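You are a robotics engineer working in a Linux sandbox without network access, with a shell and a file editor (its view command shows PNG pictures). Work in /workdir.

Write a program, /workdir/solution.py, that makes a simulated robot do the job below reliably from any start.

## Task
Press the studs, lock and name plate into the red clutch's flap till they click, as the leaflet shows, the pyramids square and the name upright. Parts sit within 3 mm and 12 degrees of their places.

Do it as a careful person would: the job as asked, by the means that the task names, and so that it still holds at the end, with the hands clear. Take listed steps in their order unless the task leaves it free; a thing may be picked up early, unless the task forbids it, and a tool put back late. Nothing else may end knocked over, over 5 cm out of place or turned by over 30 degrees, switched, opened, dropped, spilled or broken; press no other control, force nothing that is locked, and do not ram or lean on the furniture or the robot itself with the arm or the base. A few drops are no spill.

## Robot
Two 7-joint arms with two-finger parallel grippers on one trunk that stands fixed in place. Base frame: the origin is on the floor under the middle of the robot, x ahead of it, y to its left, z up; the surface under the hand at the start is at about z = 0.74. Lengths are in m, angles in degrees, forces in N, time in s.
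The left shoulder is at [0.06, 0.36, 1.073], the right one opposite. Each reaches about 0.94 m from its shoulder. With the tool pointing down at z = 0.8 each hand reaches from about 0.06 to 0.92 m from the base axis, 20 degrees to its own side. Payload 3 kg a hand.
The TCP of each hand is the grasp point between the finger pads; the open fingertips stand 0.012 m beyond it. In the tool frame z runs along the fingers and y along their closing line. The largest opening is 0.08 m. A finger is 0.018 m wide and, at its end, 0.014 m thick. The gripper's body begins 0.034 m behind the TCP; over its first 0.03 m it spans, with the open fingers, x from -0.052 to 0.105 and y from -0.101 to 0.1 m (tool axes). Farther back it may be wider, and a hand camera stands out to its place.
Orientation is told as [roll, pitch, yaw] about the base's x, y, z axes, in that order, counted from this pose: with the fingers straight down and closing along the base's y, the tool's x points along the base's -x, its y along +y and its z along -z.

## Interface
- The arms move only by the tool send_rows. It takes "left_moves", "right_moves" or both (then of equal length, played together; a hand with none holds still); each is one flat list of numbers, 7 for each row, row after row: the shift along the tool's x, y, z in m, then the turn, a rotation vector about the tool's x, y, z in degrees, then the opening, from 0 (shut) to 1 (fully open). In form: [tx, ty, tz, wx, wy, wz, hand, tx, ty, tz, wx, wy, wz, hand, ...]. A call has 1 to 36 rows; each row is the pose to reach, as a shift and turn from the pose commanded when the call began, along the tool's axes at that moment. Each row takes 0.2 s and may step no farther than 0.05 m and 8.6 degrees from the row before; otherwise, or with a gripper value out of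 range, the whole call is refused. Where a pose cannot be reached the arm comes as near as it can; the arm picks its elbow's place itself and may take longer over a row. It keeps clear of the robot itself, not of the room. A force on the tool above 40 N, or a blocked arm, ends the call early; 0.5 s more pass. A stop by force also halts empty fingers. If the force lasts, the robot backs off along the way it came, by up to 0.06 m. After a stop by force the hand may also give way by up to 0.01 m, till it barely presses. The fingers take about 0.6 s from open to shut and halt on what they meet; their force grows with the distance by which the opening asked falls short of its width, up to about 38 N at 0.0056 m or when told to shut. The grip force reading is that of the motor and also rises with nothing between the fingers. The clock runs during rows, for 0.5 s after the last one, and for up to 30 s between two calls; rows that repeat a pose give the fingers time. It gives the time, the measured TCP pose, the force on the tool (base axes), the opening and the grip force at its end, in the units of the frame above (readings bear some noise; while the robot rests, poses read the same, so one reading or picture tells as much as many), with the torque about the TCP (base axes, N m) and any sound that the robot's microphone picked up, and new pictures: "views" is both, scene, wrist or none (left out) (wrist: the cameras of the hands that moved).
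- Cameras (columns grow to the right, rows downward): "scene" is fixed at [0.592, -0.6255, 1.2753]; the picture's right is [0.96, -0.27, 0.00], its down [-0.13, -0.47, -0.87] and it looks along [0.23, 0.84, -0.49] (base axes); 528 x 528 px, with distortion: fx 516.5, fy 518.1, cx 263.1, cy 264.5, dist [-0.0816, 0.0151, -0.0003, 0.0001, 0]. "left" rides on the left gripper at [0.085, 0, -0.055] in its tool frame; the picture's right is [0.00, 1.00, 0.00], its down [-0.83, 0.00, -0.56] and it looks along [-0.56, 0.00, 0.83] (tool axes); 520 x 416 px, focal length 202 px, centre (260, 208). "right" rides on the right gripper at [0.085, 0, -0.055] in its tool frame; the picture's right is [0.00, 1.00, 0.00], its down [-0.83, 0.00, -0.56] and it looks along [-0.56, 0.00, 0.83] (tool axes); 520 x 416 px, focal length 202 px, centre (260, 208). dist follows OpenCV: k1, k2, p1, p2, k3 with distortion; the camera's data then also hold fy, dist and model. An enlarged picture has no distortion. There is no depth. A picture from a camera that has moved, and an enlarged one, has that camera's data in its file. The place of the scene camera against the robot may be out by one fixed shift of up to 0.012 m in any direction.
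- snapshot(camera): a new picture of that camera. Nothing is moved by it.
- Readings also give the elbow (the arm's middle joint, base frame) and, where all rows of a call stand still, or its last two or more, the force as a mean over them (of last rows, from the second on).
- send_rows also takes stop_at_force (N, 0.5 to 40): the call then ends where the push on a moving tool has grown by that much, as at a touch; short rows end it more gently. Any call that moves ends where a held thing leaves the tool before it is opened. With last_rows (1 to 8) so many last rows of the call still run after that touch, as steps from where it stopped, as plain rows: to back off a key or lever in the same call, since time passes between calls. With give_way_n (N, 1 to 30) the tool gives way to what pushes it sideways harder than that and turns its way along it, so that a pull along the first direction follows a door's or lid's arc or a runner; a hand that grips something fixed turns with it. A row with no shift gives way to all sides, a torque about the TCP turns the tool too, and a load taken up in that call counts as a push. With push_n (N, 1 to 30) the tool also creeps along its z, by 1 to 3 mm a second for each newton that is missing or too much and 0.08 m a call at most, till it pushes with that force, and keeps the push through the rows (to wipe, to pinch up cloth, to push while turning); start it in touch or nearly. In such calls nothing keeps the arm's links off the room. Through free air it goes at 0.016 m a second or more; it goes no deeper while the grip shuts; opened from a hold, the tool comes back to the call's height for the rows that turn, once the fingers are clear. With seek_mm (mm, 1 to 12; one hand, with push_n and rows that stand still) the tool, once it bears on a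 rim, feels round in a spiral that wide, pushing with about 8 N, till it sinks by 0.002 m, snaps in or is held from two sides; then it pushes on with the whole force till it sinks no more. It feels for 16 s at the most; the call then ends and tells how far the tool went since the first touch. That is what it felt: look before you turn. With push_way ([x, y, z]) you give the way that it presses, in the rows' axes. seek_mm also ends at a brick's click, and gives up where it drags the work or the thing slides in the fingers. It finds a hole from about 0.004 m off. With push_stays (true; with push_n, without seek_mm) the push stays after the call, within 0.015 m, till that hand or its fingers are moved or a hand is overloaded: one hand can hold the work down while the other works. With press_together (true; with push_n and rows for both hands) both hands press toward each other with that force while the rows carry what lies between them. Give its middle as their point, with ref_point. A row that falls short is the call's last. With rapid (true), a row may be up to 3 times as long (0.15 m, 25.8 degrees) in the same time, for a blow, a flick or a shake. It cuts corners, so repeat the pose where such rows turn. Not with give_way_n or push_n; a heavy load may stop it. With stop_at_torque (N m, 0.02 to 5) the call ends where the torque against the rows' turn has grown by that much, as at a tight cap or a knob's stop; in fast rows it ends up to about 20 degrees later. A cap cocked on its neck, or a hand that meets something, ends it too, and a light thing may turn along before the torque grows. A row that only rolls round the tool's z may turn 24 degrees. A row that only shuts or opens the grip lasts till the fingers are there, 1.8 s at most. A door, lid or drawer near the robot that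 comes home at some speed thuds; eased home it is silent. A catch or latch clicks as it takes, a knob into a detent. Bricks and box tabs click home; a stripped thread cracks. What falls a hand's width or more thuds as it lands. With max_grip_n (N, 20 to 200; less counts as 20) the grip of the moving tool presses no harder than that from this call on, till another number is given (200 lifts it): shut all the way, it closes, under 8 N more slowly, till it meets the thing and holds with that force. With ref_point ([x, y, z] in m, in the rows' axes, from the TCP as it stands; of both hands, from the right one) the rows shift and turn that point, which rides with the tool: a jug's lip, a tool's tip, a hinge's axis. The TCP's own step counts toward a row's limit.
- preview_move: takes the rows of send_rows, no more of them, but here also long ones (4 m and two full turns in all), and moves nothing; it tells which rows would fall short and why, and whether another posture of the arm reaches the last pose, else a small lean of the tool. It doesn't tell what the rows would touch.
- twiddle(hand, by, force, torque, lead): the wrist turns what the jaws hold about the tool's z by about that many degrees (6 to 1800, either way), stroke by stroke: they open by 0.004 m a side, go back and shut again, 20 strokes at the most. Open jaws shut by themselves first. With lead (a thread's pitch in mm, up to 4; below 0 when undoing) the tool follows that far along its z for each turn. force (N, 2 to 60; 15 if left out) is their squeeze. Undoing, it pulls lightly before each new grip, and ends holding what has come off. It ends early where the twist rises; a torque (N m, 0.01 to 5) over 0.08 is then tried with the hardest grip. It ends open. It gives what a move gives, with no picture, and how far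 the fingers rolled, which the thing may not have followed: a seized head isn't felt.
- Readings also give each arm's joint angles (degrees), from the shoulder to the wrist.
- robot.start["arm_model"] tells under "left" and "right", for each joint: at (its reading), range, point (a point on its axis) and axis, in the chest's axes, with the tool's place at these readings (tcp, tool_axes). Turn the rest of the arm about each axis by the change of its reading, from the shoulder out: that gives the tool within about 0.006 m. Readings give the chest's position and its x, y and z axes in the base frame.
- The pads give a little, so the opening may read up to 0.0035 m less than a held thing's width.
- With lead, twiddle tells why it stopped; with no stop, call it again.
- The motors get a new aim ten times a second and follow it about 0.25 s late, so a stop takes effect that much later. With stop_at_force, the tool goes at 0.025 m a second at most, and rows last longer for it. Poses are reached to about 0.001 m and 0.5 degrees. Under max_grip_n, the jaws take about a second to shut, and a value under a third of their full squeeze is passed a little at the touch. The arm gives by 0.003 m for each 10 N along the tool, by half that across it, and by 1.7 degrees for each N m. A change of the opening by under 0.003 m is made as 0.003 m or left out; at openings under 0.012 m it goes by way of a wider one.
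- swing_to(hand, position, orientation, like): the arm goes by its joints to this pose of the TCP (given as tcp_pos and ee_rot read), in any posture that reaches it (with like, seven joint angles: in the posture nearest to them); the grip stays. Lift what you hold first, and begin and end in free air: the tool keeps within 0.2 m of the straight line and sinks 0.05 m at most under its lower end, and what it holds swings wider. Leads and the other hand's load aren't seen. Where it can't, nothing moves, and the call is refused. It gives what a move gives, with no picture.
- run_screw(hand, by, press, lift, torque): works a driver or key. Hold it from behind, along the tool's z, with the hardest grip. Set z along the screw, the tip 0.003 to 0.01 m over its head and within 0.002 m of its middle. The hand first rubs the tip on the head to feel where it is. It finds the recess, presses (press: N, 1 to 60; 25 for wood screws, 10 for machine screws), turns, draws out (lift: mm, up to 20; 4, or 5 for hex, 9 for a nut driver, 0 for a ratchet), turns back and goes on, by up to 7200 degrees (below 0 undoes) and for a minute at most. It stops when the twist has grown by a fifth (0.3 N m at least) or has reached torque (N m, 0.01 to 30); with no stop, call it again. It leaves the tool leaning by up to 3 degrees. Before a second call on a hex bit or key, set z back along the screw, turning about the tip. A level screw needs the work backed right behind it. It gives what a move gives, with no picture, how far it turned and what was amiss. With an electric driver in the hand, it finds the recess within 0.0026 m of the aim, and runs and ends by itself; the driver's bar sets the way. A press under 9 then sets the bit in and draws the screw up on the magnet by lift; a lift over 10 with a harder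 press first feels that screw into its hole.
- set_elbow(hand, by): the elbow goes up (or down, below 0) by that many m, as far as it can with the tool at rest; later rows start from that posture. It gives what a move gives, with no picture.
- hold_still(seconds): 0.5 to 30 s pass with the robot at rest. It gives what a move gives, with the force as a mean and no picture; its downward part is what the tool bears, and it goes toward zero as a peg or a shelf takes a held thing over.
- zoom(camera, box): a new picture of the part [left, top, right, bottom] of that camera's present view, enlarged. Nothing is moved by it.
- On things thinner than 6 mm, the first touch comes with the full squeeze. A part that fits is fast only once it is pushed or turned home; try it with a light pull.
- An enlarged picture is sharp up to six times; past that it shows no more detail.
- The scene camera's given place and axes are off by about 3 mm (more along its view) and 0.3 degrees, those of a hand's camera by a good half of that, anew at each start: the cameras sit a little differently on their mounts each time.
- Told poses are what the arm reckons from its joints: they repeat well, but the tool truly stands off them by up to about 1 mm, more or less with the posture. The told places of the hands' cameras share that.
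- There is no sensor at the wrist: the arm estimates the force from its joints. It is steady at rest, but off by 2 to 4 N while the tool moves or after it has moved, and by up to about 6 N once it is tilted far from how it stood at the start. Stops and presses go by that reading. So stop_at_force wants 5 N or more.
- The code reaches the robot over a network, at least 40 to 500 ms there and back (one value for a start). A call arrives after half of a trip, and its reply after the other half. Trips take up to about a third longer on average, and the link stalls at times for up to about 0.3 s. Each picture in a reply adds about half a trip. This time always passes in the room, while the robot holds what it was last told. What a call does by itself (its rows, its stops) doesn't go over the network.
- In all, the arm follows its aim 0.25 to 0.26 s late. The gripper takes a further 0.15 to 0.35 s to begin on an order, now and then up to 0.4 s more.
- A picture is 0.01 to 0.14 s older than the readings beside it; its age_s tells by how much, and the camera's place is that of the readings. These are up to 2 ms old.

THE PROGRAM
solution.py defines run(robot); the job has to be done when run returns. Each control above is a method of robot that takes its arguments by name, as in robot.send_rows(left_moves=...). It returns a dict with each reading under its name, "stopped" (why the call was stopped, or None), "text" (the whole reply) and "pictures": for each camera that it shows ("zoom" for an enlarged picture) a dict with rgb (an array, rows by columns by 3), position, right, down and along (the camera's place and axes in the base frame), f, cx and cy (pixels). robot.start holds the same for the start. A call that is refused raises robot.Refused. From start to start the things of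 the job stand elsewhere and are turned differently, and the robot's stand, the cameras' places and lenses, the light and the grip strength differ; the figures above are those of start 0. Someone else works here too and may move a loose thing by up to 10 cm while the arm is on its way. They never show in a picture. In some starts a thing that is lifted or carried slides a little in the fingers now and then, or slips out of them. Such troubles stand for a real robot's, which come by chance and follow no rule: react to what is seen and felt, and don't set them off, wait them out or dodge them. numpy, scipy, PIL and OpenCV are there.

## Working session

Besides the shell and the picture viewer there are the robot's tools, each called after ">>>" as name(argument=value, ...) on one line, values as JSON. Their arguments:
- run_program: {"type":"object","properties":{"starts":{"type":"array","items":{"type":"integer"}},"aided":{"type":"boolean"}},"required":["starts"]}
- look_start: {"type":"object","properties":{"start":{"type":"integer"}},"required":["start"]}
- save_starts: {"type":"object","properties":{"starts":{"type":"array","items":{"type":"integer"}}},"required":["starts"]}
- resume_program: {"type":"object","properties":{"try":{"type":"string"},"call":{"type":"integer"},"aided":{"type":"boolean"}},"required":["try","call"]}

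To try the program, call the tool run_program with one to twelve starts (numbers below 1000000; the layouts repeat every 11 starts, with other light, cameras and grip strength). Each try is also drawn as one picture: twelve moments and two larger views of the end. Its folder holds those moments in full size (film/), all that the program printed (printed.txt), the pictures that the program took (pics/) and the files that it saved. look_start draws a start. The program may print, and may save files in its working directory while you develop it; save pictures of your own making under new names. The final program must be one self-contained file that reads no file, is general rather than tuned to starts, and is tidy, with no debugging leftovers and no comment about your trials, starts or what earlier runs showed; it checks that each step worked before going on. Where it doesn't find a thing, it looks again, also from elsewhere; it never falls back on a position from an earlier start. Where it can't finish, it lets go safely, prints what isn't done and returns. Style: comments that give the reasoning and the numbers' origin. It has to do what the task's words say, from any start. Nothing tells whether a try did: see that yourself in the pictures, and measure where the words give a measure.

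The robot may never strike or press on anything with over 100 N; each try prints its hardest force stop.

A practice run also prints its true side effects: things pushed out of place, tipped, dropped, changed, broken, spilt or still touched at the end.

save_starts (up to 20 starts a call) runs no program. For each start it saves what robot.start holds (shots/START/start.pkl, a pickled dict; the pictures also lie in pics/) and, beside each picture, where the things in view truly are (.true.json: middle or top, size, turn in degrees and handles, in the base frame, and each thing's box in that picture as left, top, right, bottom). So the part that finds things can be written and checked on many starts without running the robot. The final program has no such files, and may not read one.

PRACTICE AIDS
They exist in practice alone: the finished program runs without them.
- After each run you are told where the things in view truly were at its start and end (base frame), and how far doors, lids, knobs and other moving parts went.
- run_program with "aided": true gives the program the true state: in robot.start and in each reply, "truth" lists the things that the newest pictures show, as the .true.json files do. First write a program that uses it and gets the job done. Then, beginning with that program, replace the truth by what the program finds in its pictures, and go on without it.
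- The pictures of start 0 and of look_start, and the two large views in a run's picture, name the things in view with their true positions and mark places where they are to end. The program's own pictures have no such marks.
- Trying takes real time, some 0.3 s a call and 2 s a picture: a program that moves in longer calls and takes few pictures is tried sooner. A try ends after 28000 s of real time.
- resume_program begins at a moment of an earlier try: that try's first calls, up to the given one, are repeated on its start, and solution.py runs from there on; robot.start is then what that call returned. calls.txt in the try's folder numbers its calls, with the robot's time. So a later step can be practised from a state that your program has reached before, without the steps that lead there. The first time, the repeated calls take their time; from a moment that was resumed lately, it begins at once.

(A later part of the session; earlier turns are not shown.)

>>> run_program(starts=[49,53,73,77,81,85,89,93,97,113,117,121], aided=true)

```text
start 49: the program ran to its end; ended at 373 s after 168 calls; force stops 0; side effects: none; picture: runs/038_start49/film.png
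truly, at the start (base frame, m): pyramid stud middle [0.771, 0.326, 0.767], turned -90.0 degrees; pyramid stud middle [0.771, 0.28, 0.767], turned -90.0 degrees; pyramid stud middle [0.771, 0.234, 0.767], turned -90.0 degrees; pyramid stud middle [0.771, 0.188, 0.767], turned -90.0 degrees; dome stud middle [0.771, -0.144, 0.767], turned -90.0 degrees; dome stud middle [0.771, -0.19, 0.767], turned -90.0 degrees; dome stud middle [0.771, -0.236, 0.767], turned -90.0 degrees; dome stud middle [0.771, -0.282, 0.767], turned -90.0 degrees; cone stud middle [0.851, 0.293, 0.768], turned -90.0 degrees; cone stud middle [0.851, 0.247, 0.768], turned -90.0 degrees; cone stud middle [0.851, 0.201, 0.768], turned -90.0 degrees; turn lock middle [0.851, -0.167, 0.77], turned -90.0 degrees; name plate middle [0.851, -0.253, 0.764], turned -90.0 degrees; box clutch middle [0.786, 0.022, 0.771], turned -90.0 degrees
truly, at the end (base frame, m): pyramid stud middle [0.771, 0.326, 0.767], turned -90.0 degrees; pyramid stud middle [0.771, 0.28, 0.767], turned -90.0 degrees; pyramid stud middle [0.771, 0.234, 0.767], turned -90.0 degrees; pyramid stud middle [0.771, 0.188, 0.767], turned -90.0 degrees; dome stud middle [0.771, -0.144, 0.767], turned -90.0 degrees; dome stud middle [0.771, -0.19, 0.767], turned -90.0 degrees; dome stud middle [0.771, -0.236, 0.767], turned -90.0 degrees; dome stud middle [0.771, -0.282, 0.767], turned -90.0 degrees; cone stud middle [0.793, -0.041, 0.794], turned -113.0 degrees; cone stud middle [0.794, 0.022, 0.794], turned -105.0 degrees; cone stud middle [0.794, 0.086, 0.794], turned -100.0 degrees; turn lock middle [0.763, 0.022, 0.796], turned -90.0 degrees; name plate middle [0.825, 0.022, 0.79], turned -89.0 degrees
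Trying again, as the part slipped out of the right hand.
Trying again, as the part slipped out of the right hand.
Not done: 4 x dome stud, 4 x pyramid stud.

start 53: the program ran to its end; ended at 404 s after 173 calls; force stops 0; side effects: none; picture: runs/038_start53/film.png
truly, at the start (base frame, m): pyramid stud middle [0.771, 0.326, 0.767], turned -90.0 degrees; pyramid stud middle [0.771, 0.28, 0.767], turned -90.0 degrees; pyramid stud middle [0.771, 0.234, 0.767], turned -90.0 degrees; pyramid stud middle [0.771, 0.188, 0.767], turned -90.0 degrees; dome stud middle [0.771, -0.144, 0.767], turned -90.0 degrees; dome stud middle [0.771, -0.19, 0.767], turned -90.0 degrees; dome stud middle [0.771, -0.236, 0.767], turned -90.0 degrees; dome stud middle [0.771, -0.282, 0.767], turned -90.0 degrees; cone stud middle [0.851, 0.293, 0.768], turned -90.0 degrees; cone stud middle [0.851, 0.247, 0.768], turned -90.0 degrees; cone stud middle [0.851, 0.201, 0.768], turned -90.0 degrees; turn lock middle [0.851, -0.167, 0.77], turned -90.0 degrees; name plate middle [0.851, -0.253, 0.764], turned -90.0 degrees; box clutch middle [0.786, 0.022, 0.771], turned -90.0 degrees
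truly, at the end (base frame, m): dome stud middle [0.771, -0.144, 0.767], turned -90.0 degrees; dome stud middle [0.771, -0.19, 0.767], turned -90.0 degrees; dome stud middle [0.771, -0.236, 0.767], turned -90.0 degrees; dome stud middle [0.771, -0.282, 0.767], turned -90.0 degrees; cone stud middle [0.793, -0.041, 0.794], turned -111.0 degrees; cone stud middle [0.793, 0.022, 0.794], turned -103.0 degrees; cone stud middle [0.793, 0.086, 0.794], turned -98.0 degrees; turn lock middle [0.762, 0.022, 0.796], turned -90.0 degrees
truly, parts that move: parcel scale switch turns from -7 (shut) to 7 (open) degrees: -7 at the start, -7 to -7 on the way, -7 at the end
Trying again, as the part slipped out of the right hand.
Trying again, as the fingers did not close on the name plate.
The fingers can't get at the name plate at [ 0.8 -0.2  0.8].
FAILED not every name plate has clicked home
Trying again, as the part slipped out of the right hand.
Not done: 1 x name plate, 4 x dome stud, 4 x pyramid stud.

start 73: the program ran to its end; ended at 387 s after 186 calls; force stops 1, the hardest at 40 N; side effects: none; picture: runs/038_start73/film.png
truly, at the start (base frame, m): pyramid stud middle [0.771, 0.326, 0.767], turned -90.0 degrees; pyramid stud middle [0.771, 0.28, 0.767], turned -90.0 degrees; pyramid stud middle [0.771, 0.234, 0.767], turned -90.0 degrees; pyramid stud middle [0.771, 0.188, 0.767], turned -90.0 degrees; dome stud middle [0.771, -0.144, 0.767], turned -90.0 degrees; dome stud middle [0.771, -0.19, 0.767], turned -90.0 degrees; dome stud middle [0.771, -0.236, 0.767], turned -90.0 degrees; dome stud middle [0.771, -0.282, 0.767], turned -90.0 degrees; cone stud middle [0.851, 0.293, 0.768], turned -90.0 degrees; cone stud middle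 [0.851, 0.247, 0.768], turned -90.0 degrees; cone stud middle [0.851, 0.201, 0.768], turned -90.0 degrees; turn lock middle [0.851, -0.167, 0.77], turned -90.0 degrees; name plate middle [0.851, -0.253, 0.764], turned -90.0 degrees; box clutch middle [0.786, 0.022, 0.771], turned -90.0 degrees; clutch board middle [0.826, 0.022, 0.752], turned -90.0 degrees
truly, at the end (base frame, m): pyramid stud middle [0.771, 0.326, 0.767], turned -90.0 degrees; pyramid stud middle [0.771, 0.28, 0.767], turned -90.0 degrees; pyramid stud middle [0.771, 0.234, 0.767], turned -90.0 degrees; pyramid stud middle [0.771, 0.188, 0.767], turned -90.0 degrees; dome stud middle [0.771, -0.144, 0.767], turned -90.0 degrees; dome stud middle [0.771, -0.19, 0.767], turned -90.0 degrees; dome stud middle [0.771, -0.236, 0.767], turned -90.0 degrees; dome stud middle [0.771, -0.282, 0.767], turned -90.0 degrees; cone stud middle [0.793, -0.041, 0.794], turned -113.0 degrees; cone stud middle [0.793, 0.086, 0.794], turned -99.0 degrees; cone stud middle [0.793, 0.022, 0.794], turned -105.0 degrees; turn lock middle [0.762, 0.022, 0.796], turned -90.0 degrees; name plate middle [0.824, 0.022, 0.79], turned -90.0 degrees; parcel scale switch middle [0.75, -0.704, 0.945], turned to -7.0 degrees (shut -7.0, open 7.0)
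truly, parts that move: parcel scale switch turns from -7 (shut) to 7 (open) degrees: -7 at the start, -7 to -7 on the way, -7 at the end
Trying again, as the part slipped out of the right hand.
Trying again, as the part slipped out of the right hand.
Not done: 4 x dome stud, 4 x pyramid stud.

start 77: the program ran to its end; ended at 475 s after 190 calls; force stops 0; side effects: none; picture: runs/038_start77/film.png
truly, at the start (base frame, m): pyramid stud middle [0.771, 0.426, 0.767], turned -90.0 degrees; pyramid stud middle [0.771, 0.38, 0.767], turned -90.0 degrees; pyramid stud middle [0.771, 0.334, 0.767], turned -90.0 degrees; pyramid stud middle [0.771, 0.288, 0.767], turned -90.0 degrees; dome stud middle [0.771, -0.044, 0.767], turned -90.0 degrees; dome stud middle [0.771, -0.09, 0.767], turned -90.0 degrees; dome stud middle [0.771, -0.136, 0.767], turned -90.0 degrees; dome stud middle [0.771, -0.182, 0.767], turned -90.0 degrees; cone stud middle [0.851, 0.393, 0.768], turned -90.0 degrees; cone stud middle [0.851, 0.347, 0.768], turned -90.0 degrees; cone stud middle [0.851, 0.301, 0.768], turned -90.0 degrees; turn lock middle [0.851, -0.067, 0.77], turned -90.0 degrees; name plate middle [0.851, -0.153, 0.764], turned -90.0 degrees; box clutch middle [0.786, 0.122, 0.771], turned -90.0 degrees
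truly, at the end (base frame, m): pyramid stud middle [0.771, 0.426, 0.767], turned -90.0 degrees; pyramid stud middle [0.771, 0.38, 0.767], turned -90.0 degrees; pyramid stud middle [0.771, 0.334, 0.767], turned -90.0 degrees; pyramid stud middle [0.771, 0.288, 0.767], turned -90.0 degrees; dome stud middle [0.771, -0.044, 0.767], turned -90.0 degrees; dome stud middle [0.771, -0.09, 0.767], turned -90.0 degrees; dome stud middle [0.771, -0.136, 0.767], turned -90.0 degrees; dome stud middle [0.771, -0.182, 0.767], turned -90.0 degrees; cone stud middle [0.792, 0.186, 0.794], turned -105.0 degrees; cone stud middle [0.792, 0.122, 0.794], turned -109.0 degrees; cone stud middle [0.792, 0.059, 0.794], turned -100.0 degrees; turn lock middle [0.761, 0.122, 0.796], turned -90.0 degrees; name plate middle [0.823, 0.122, 0.79], turned -91.0 degrees; parcel scale switch middle [0.75, -0.604, 0.945], turned to -7.0 degrees (shut -7.0, open 7.0)
truly, parts that move: parcel scale switch turns from -7 (shut) to 7 (open) degrees: -7 at the start, -7 to -7 on the way, -7 at the end
Trying again, as the part slipped out of the right hand.
Trying again, as the part slipped out of the right hand.
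Not done: 4 x dome stud, 4 x pyramid stud.

start 81: the program ran to its end; ended at 533 s after 237 calls; force stops 0; side effects: none; picture: runs/038_start81/film.png
truly, at the start (base frame, m): pyramid stud middle [0.771, 0.276, 0.767], turned -90.0 degrees; pyramid stud middle [0.771, 0.23, 0.767], turned -90.0 degrees; pyramid stud middle [0.771, 0.184, 0.767], turned -90.0 degrees; pyramid stud middle [0.771, 0.138, 0.767], turned -90.0 degrees; dome stud middle [0.771, -0.194, 0.767], turned -90.0 degrees; dome stud middle [0.771, -0.24, 0.767], turned -90.0 degrees; dome stud middle [0.771, -0.286, 0.767], turned -90.0 degrees; dome stud middle [0.771, -0.332, 0.767], turned -90.0 degrees; cone stud middle [0.851, 0.243, 0.768], turned -90.0 degrees; cone stud middle [0.851, 0.197, 0.768], turned -90.0 degrees; cone stud middle [0.851, 0.151, 0.768], turned -90.0 degrees; turn lock middle [0.851, -0.217, 0.77], turned -90.0 degrees; name plate middle [0.851, -0.303, 0.764], turned -90.0 degrees; box clutch middle [0.786, -0.028, 0.771], turned -90.0 degrees; clutch board middle [0.826, -0.028, 0.752], turned -90.0 degrees
truly, at the end (base frame, m): pyramid stud middle [0.771, 0.276, 0.767], turned -90.0 degrees; pyramid stud middle [0.771, 0.23, 0.767], turned -90.0 degrees; pyramid stud middle [0.771, 0.184, 0.767], turned -90.0 degrees; pyramid stud middle [0.771, 0.138, 0.767], turned -90.0 degrees; dome stud middle [0.771, -0.194, 0.767], turned -90.0 degrees; dome stud middle [0.771, -0.24, 0.767], turned -101.0 degrees; dome stud middle [0.771, -0.286, 0.767], turned -90.0 degrees; dome stud middle [0.771, -0.332, 0.767], turned -90.0 degrees; cone stud middle [0.793, 0.036, 0.794], turned -103.0 degrees; cone stud middle [0.793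, -0.028, 0.794], turned -106.0 degrees; cone stud middle [0.793, -0.091, 0.794], turned -106.0 degrees; turn lock middle [0.762, -0.028, 0.796], turned -90.0 degrees; name plate middle [0.824, -0.028, 0.79], turned -90.0 degrees; parcel scale switch middle [0.75, -0.754, 0.945], turned to -7.0 degrees (shut -7.0, open 7.0)
truly, parts that move: parcel scale switch turns from -7 (shut) to 7 (open) degrees: -7 at the start, -7 to -7 on the way, -7 at the end
Trying again, as the part slipped out of the right hand.
Trying again, as the part slipped out of the right hand.
Trying again, as the part slipped out of the right hand.
Trying again, as the part slipped out of the right hand.
Not done: 4 x dome stud, 4 x pyramid stud.

start 85: the program ran to its end; ended at 568 s after 253 calls; force stops 0; side effects: none; picture: runs/038_start85/film.png
truly, at the start (base frame, m): pyramid stud middle [0.771, 0.326, 0.767], turned -90.0 degrees; pyramid stud middle [0.771, 0.28, 0.767], turned -90.0 degrees; pyramid stud middle [0.771, 0.234, 0.767], turned -90.0 degrees; pyramid stud middle [0.771, 0.188, 0.767], turned -90.0 degrees; dome stud middle [0.771, -0.144, 0.767], turned -90.0 degrees; dome stud middle [0.771, -0.19, 0.767], turned -90.0 degrees; dome stud middle [0.771, -0.236, 0.767], turned -90.0 degrees; dome stud middle [0.771, -0.282, 0.767], turned -90.0 degrees; cone stud middle [0.851, 0.293, 0.768], turned -90.0 degrees; cone stud middle [0.851, 0.247, 0.768], turned -90.0 degrees; cone stud middle [0.851, 0.201, 0.768], turned -90.0 degrees; turn lock middle [0.851, -0.167, 0.77], turned -90.0 degrees; name plate middle [0.851, -0.253, 0.764], turned -90.0 degrees; box clutch middle [0.786, 0.022, 0.771], turned -90.0 degrees; clutch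 board middle [0.826, 0.022, 0.752], turned -90.0 degrees
truly, at the end (base frame, m): dome stud middle [0.771, -0.144, 0.767], turned -90.0 degrees; dome stud middle [0.771, -0.19, 0.767], turned -90.0 degrees; dome stud middle [0.771, -0.236, 0.767], turned -90.0 degrees; dome stud middle [0.771, -0.282, 0.767], turned -90.0 degrees; cone stud middle [0.793, -0.041, 0.794], turned -112.0 degrees; cone stud middle [0.793, 0.086, 0.794], turned -100.0 degrees; cone stud middle [0.793, 0.022, 0.794], turned -105.0 degrees; turn lock middle [0.762, 0.022, 0.796], turned 90.0 degrees
truly, parts that move: parcel scale switch turns from -7 (shut) to 7 (open) degrees: -7 at the start, -7 to -7 on the way, -7 at the end
Trying again, as the part slipped out of the right hand.
Trying again, as the part slipped out of the right hand.
Not done: 4 x dome stud, 4 x pyramid stud.

start 89: the program ran to its end; ended at 391 s after 167 calls; force stops 0; side effects: none; picture: runs/038_start89/film.png
truly, at the start (base frame, m): pyramid stud middle [0.771, 0.426, 0.767], turned -90.0 degrees; pyramid stud middle [0.771, 0.38, 0.767], turned -90.0 degrees; pyramid stud middle [0.771, 0.334, 0.767], turned -90.0 degrees; pyramid stud middle [0.771, 0.288, 0.767], turned -90.0 degrees; dome stud middle [0.771, -0.044, 0.767], turned -90.0 degrees; dome stud middle [0.771, -0.09, 0.767], turned -90.0 degrees; dome stud middle [0.771, -0.136, 0.767], turned -90.0 degrees; dome stud middle [0.771, -0.182, 0.767], turned -90.0 degrees; cone stud middle [0.851, 0.393, 0.768], turned -90.0 degrees; cone stud middle [0.851, 0.347, 0.768], turned -90.0 degrees; cone stud middle [0.851, 0.301, 0.768], turned -90.0 degrees; turn lock middle [0.851, -0.067, 0.77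], turned -90.0 degrees; name plate middle [0.851, -0.153, 0.764], turned -90.0 degrees; box clutch middle [0.786, 0.122, 0.771], turned -90.0 degrees; clutch board middle [0.826, 0.122, 0.752], turned -90.0 degrees
truly, at the end (base frame, m): pyramid stud middle [0.771, 0.426, 0.767], turned -90.0 degrees; pyramid stud middle [0.771, 0.38, 0.767], turned -90.0 degrees; pyramid stud middle [0.771, 0.334, 0.767], turned -90.0 degrees; pyramid stud middle [0.771, 0.288, 0.767], turned -90.0 degrees; dome stud middle [0.771, -0.044, 0.767], turned -90.0 degrees; dome stud middle [0.771, -0.09, 0.767], turned -90.0 degrees; dome stud middle [0.771, -0.136, 0.767], turned -90.0 degrees; dome stud middle [0.771, -0.182, 0.767], turned -90.0 degrees; cone stud middle [0.793, 0.186, 0.794], turned -105.0 degrees; cone stud middle [0.793, 0.123, 0.794], turned -110.0 degrees; cone stud middle [0.793, 0.059, 0.794], turned -101.0 degrees; turn lock middle [0.762, 0.123, 0.796], turned -90.0 degrees; name plate middle [0.824, 0.123, 0.79], turned -90.0 degrees; parcel scale switch middle [0.75, -0.604, 0.945], turned to -7.0 degrees (shut -7.0, open 7.0)
truly, parts that move: parcel scale switch turns from -7 (shut) to 7 (open) degrees: -7 at the start, -7 to -7 on the way, -7 at the end
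Trying again, as the part slipped out of the right hand.
Trying again, as the part slipped out of the right hand.
Not done: 4 x dome stud, 4 x pyramid stud.

start 93: the program ran to its end; ended at 326 s after 165 calls; force stops 0; side effects: none; picture: runs/038_start93/film.png
truly, at the start (base frame, m): pyramid stud middle [0.771, 0.326, 0.767], turned -90.0 degrees; pyramid stud middle [0.771, 0.28, 0.767], turned -90.0 degrees; pyramid stud middle [0.771, 0.234, 0.767], turned -90.0 degrees; pyramid stud middle [0.771, 0.188, 0.767], turned -90.0 degrees; dome stud middle [0.771, -0.144, 0.767], turned -90.0 degrees; dome stud middle [0.771, -0.19, 0.767], turned -90.0 degrees; dome stud middle [0.771, -0.236, 0.767], turned -90.0 degrees; dome stud middle [0.771, -0.282, 0.767], turned -90.0 degrees; cone stud middle [0.851, 0.293, 0.768], turned -90.0 degrees; cone stud middle [0.851, 0.247, 0.768], turned -90.0 degrees; cone stud middle [0.851, 0.201, 0.768], turned -90.0 degrees; turn lock middle [0.851, -0.167, 0.77], turned -90.0 degrees; name plate middle [0.851, -0.253, 0.764], turned -90.0 degrees; box clutch middle [0.786, 0.022, 0.771], turned -90.0 degrees; clutch board middle [0.826, 0.022, 0.752], turned -90.0 degrees
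truly, at the end (base frame, m): pyramid stud middle [0.771, 0.326, 0.767], turned -90.0 degrees; pyramid stud middle [0.771, 0.28, 0.767], turned -90.0 degrees; pyramid stud middle [0.771, 0.234, 0.767], turned -90.0 degrees; pyramid stud middle [0.771, 0.188, 0.767], turned -90.0 degrees; dome stud middle [0.771, -0.144, 0.767], turned -90.0 degrees; dome stud middle [0.771, -0.19, 0.767], turned -90.0 degrees; dome stud middle [0.771, -0.236, 0.767], turned -90.0 degrees; dome stud middle [0.771, -0.282, 0.767], turned -90.0 degrees; cone stud middle [0.793, -0.041, 0.794], turned -110.0 degrees; cone stud middle [0.793, 0.023, 0.794], turned -104.0 degrees; cone stud middle [0.793, 0.086, 0.794], turned -99.0 degrees; turn lock middle [0.762, 0.023, 0.796], turned 90.0 degrees; name plate middle [0.824, 0.023, 0.79], turned -90.0 degrees; parcel scale switch middle [0.75, -0.704, 0.945], turned to -7.0 degrees (shut -7.0, open 7.0)
truly, parts that move: parcel scale switch turns from -7 (shut) to 7 (open) degrees: -7 at the start, -7 to -7 on the way, -7 at the end
Trying again, as the part slipped out of the right hand.
Trying again, as the part slipped out of the right hand.
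Not done: 4 x dome stud, 4 x pyramid stud.

start 97: the program ran to its end; ended at 373 s after 186 calls; force stops 0; side effects: none; picture: runs/038_start97/film.png
truly, at the start (base frame, m): pyramid stud middle [0.771, 0.326, 0.767], turned -90.0 degrees; pyramid stud middle [0.771, 0.28, 0.767], turned -90.0 degrees; pyramid stud middle [0.771, 0.234, 0.767], turned -90.0 degrees; pyramid stud middle [0.771, 0.188, 0.767], turned -90.0 degrees; dome stud middle [0.771, -0.144, 0.767], turned -90.0 degrees; dome stud middle [0.771, -0.19, 0.767], turned -90.0 degrees; dome stud middle [0.771, -0.236, 0.767], turned -90.0 degrees; dome stud middle [0.771, -0.282, 0.767], turned -90.0 degrees; cone stud middle [0.851, 0.293, 0.768], turned -90.0 degrees; cone stud middle [0.851, 0.247, 0.768], turned -90.0 degrees; cone stud middle [0.851, 0.201, 0.768], turned -90.0 degrees; turn lock middle [0.851, -0.167, 0.77], turned -90.0 degrees; name plate middle [0.851, -0.253, 0.764], turned -90.0 degrees; box clutch middle [0.786, 0.022, 0.771], turned -90.0 degrees
truly, at the end (base frame, m): pyramid stud middle [0.771, 0.326, 0.767], turned -90.0 degrees; pyramid stud middle [0.771, 0.28, 0.767], turned -90.0 degrees; pyramid stud middle [0.771, 0.234, 0.767], turned -90.0 degrees; pyramid stud middle [0.771, 0.188, 0.767], turned -90.0 degrees; dome stud middle [0.771, -0.144, 0.767], turned -90.0 degrees; dome stud middle [0.771, -0.19, 0.767], turned -90.0 degrees; dome stud middle [0.771, -0.236, 0.767], turned -90.0 degrees; dome stud middle [0.771, -0.282, 0.767], turned -90.0 degrees; cone stud middle [0.793, -0.041, 0.794], turned -110.0 degrees; cone stud middle [0.793, 0.023, 0.794], turned -103.0 degrees; cone stud middle [0.793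, 0.086, 0.794], turned -99.0 degrees; turn lock middle [0.762, 0.023, 0.796], turned -90.0 degrees; name plate middle [0.824, 0.023, 0.79], turned -90.0 degrees; parcel scale switch middle [0.75, -0.704, 0.945], turned to -7.0 degrees (shut -7.0, open 7.0)
truly, parts that move: parcel scale switch turns from -7 (shut) to 7 (open) degrees: -7 at the start, -7 to -7 on the way, -7 at the end
Trying again, as the part slipped out of the right hand.
Trying again, as the part slipped out of the right hand.
Trying again, as the part slipped out of the left hand.
Not done: 4 x dome stud, 4 x pyramid stud.

start 113: the program ran to its end; ended at 329 s after 160 calls; force stops 0; side effects: none; picture: runs/038_start113/film.png
truly, at the start (base frame, m): pyramid stud middle [0.771, 0.276, 0.767], turned -90.0 degrees; pyramid stud middle [0.771, 0.23, 0.767], turned -90.0 degrees; pyramid stud middle [0.771, 0.184, 0.767], turned -90.0 degrees; pyramid stud middle [0.771, 0.138, 0.767], turned -90.0 degrees; dome stud middle [0.771, -0.194, 0.767], turned -90.0 degrees; dome stud middle [0.771, -0.24, 0.767], turned -90.0 degrees; dome stud middle [0.771, -0.286, 0.767], turned -90.0 degrees; dome stud middle [0.771, -0.332, 0.767], turned -90.0 degrees; cone stud middle [0.851, 0.243, 0.768], turned -90.0 degrees; cone stud middle [0.851, 0.197, 0.768], turned -90.0 degrees; cone stud middle [0.851, 0.151, 0.768], turned -90.0 degrees; turn lock middle [0.851, -0.217, 0.77], turned -90.0 degrees; name plate middle [0.851, -0.303, 0.764], turned -90.0 degrees; box clutch middle [0.786, -0.028, 0.771], turned -90.0 degrees; clutch board middle [0.826, -0.028, 0.752], turned -90.0 degrees
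truly, at the end (base frame, m): pyramid stud middle [0.771, 0.276, 0.767], turned -90.0 degrees; pyramid stud middle [0.771, 0.23, 0.767], turned -90.0 degrees; pyramid stud middle [0.771, 0.184, 0.767], turned -90.0 degrees; pyramid stud middle [0.771, 0.138, 0.767], turned -90.0 degrees; dome stud middle [0.77, -0.194, 0.767], turned -102.0 degrees; dome stud middle [0.771, -0.24, 0.767], turned -90.0 degrees; dome stud middle [0.771, -0.286, 0.767], turned -90.0 degrees; dome stud middle [0.771, -0.332, 0.767], turned -90.0 degrees; cone stud middle [0.793, -0.028, 0.794], turned -109.0 degrees; cone stud middle [0.793, 0.036, 0.794], turned -105.0 degrees; cone stud middle [0.793, -0.091, 0.794], turned -105.0 degrees; turn lock middle [0.762, -0.028, 0.796], turned -89.0 degrees; name plate middle [0.824, -0.028, 0.79], turned -90.0 degrees; parcel scale switch middle [0.75, -0.754, 0.945], turned to -7.0 degrees (shut -7.0, open 7.0)
truly, parts that move: parcel scale switch turns from -7 (shut) to 7 (open) degrees: -7 at the start, -7 to -7 on the way, -7 at the end
Trying again, as the part slipped out of the right hand.
Trying again, as the part slipped out of the right hand.
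Not done: 4 x dome stud, 4 x pyramid stud.

start 117: the program ran to its end; ended at 471 s after 212 calls; force stops 0; side effects: none; picture: runs/038_start117/film.png
truly, at the start (base frame, m): pyramid stud middle [0.771, 0.326, 0.767], turned -90.0 degrees; pyramid stud middle [0.771, 0.28, 0.767], turned -90.0 degrees; pyramid stud middle [0.771, 0.234, 0.767], turned -90.0 degrees; pyramid stud middle [0.771, 0.188, 0.767], turned -90.0 degrees; dome stud middle [0.771, -0.144, 0.767], turned -90.0 degrees; dome stud middle [0.771, -0.19, 0.767], turned -90.0 degrees; dome stud middle [0.771, -0.236, 0.767], turned -90.0 degrees; dome stud middle [0.771, -0.282, 0.767], turned -90.0 degrees; cone stud middle [0.851, 0.293, 0.768], turned -90.0 degrees; cone stud middle [0.851, 0.247, 0.768], turned -90.0 degrees; cone stud middle [0.851, 0.201, 0.768], turned -90.0 degrees; turn lock middle [0.851, -0.167, 0.77], turned -90.0 degrees; name plate middle [0.851, -0.253, 0.764], turned -90.0 degrees; box clutch middle [0.786, 0.022, 0.771], turned -90.0 degrees; clutch board middle [0.826, 0.022, 0.752], turned -90.0 degrees
truly, at the end (base frame, m): pyramid stud middle [0.771, 0.326, 0.767], turned -90.0 degrees; pyramid stud middle [0.771, 0.28, 0.767], turned -90.0 degrees; pyramid stud middle [0.771, 0.234, 0.767], turned -90.0 degrees; pyramid stud middle [0.771, 0.188, 0.767], turned -90.0 degrees; dome stud middle [0.771, -0.144, 0.767], turned -90.0 degrees; dome stud middle [0.771, -0.19, 0.767], turned -90.0 degrees; dome stud middle [0.771, -0.236, 0.767], turned -90.0 degrees; dome stud middle [0.771, -0.282, 0.767], turned -90.0 degrees; cone stud middle [0.794, -0.041, 0.794], turned -113.0 degrees; cone stud middle [0.794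, 0.086, 0.794], turned -99.0 degrees; cone stud middle [0.794, 0.023, 0.794], turned -104.0 degrees; turn lock middle [0.763, 0.023, 0.796], turned 90.0 degrees; name plate middle [0.825, 0.023, 0.79], turned -90.0 degrees; parcel scale switch middle [0.75, -0.704, 0.945], turned to -7.0 degrees (shut -7.0, open 7.0)
truly, parts that move: parcel scale switch turns from -7 (shut) to 7 (open) degrees: -7 at the start, -7 to -7 on the way, -7 at the end
Trying again, as the part slipped out of the right hand.
Trying again, as the part slipped out of the right hand.
Trying again, as the turn lock did not click.
Not done: 4 x dome stud, 4 x pyramid stud.

start 121: the program ran to its end; ended at 505 s after 228 calls; force stops 1, the hardest at 40 N; side effects: none; picture: runs/038_start121/film.png
truly, at the start (base frame, m): pyramid stud middle [0.771, 0.426, 0.767], turned -90.0 degrees; pyramid stud middle [0.771, 0.38, 0.767], turned -90.0 degrees; pyramid stud middle [0.771, 0.334, 0.767], turned -90.0 degrees; pyramid stud middle [0.771, 0.288, 0.767], turned -90.0 degrees; dome stud middle [0.771, -0.044, 0.767], turned -90.0 degrees; dome stud middle [0.771, -0.09, 0.767], turned -90.0 degrees; dome stud middle [0.771, -0.136, 0.767], turned -90.0 degrees; dome stud middle [0.771, -0.182, 0.767], turned -90.0 degrees; cone stud middle [0.851, 0.393, 0.768], turned -90.0 degrees; cone stud middle [0.851, 0.347, 0.768], turned -90.0 degrees; cone stud middle [0.851, 0.301, 0.768], turned -90.0 degrees; turn lock middle [0.851, -0.067, 0.77], turned -90.0 degrees; name plate middle [0.851, -0.153, 0.764], turned -90.0 degrees; box clutch middle [0.786, 0.122, 0.771], turned -90.0 degrees
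truly, at the end (base frame, m): pyramid stud middle [0.771, 0.426, 0.767], turned -90.0 degrees; pyramid stud middle [0.771, 0.38, 0.767], turned -90.0 degrees; pyramid stud middle [0.771, 0.334, 0.767], turned -90.0 degrees; pyramid stud middle [0.771, 0.288, 0.767], turned -90.0 degrees; dome stud middle [0.771, -0.044, 0.767], turned -90.0 degrees; dome stud middle [0.771, -0.09, 0.767], turned -90.0 degrees; dome stud middle [0.771, -0.136, 0.767], turned -90.0 degrees; dome stud middle [0.771, -0.182, 0.767], turned -90.0 degrees; cone stud middle [0.794, 0.186, 0.794], turned -105.0 degrees; cone stud middle [0.793, 0.122, 0.794], turned -110.0 degrees; cone stud middle [0.793, 0.059, 0.794], turned -105.0 degrees; turn lock middle [0.762, 0.122, 0.796], turned 90.0 degrees; name plate middle [0.824, 0.122, 0.79], turned -90.0 degrees; parcel scale switch middle [0.75, -0.604, 0.945], turned to -7.0 degrees (shut -7.0, open 7.0)
truly, parts that move: parcel scale switch turns from -7 (shut) to 7 (open) degrees: -7 at the start, -7 to -7 on the way, -7 at the end
Trying again, as the part slipped out of the right hand.
Trying again, as the part slipped out of the right hand.
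Not done: 4 x dome stud, 4 x pyramid stud.
```

```bash
cd /workdir; ls; ls runs 2>/dev/null | tail; cat lg.sh; wc -l p*.py
```

```text
__pycache__
a.txt
a2.txt
all.pkl
b.txt
base.py
build.sh
cal0.py
cal1.py
cal2.py
devtail.py
ed.py
exp1.py
exp10.py
exp11.py
exp12.py
exp2.py
exp3.py
exp4.py
exp5.py
exp6.py
exp7.py
exp8.py
exp9.py
lg.sh
lib.py
mont.py
old
p1_kit.py
p2_vision.py
p3_arm.py
p4_plan.py
p5_job.py
pics
runs
shots
solution.py
st1.py
start0
stray.py
t1.py
t10.py
t11.py
t12.py
t13.py
t14.py
t15.py
t16.py
t17.py
t18.py
t19.py
t2.py
t20.py
t21.out
t21.pkl
t21.py
t22.py
t23.py
t24.py
t25.py
t3.py
t4.py
t5.py
t6.py
t7.py
t8.py
t9.py
tools.py
v
038_start121
038_start49
038_start53
038_start73
038_start77
038_start81
038_start85
038_start89
038_start93
038_start97
#!/bin/bash
# lg.sh run from to [pattern]
awk -v a=$2 -v b=$3 '{match($0,/\[[0-9]+\]/); n=substr($0,RSTART+1,RLENGTH-2)+0; if(n>=a&&n<=b)print}' /workdir/runs/$1/log.txt | grep -v " side" | grep -E "${4:-.}" | sed -E 's/point=\[[^]]*\]//; s/ F=.*//; s/kind=//; s/ +/ /g' | cut -c1-${W:-210}
  247 p1_kit.py
  404 p2_vision.py
  157 p3_arm.py
  192 p4_plan.py
  437 p5_job.py
 1437 total
```

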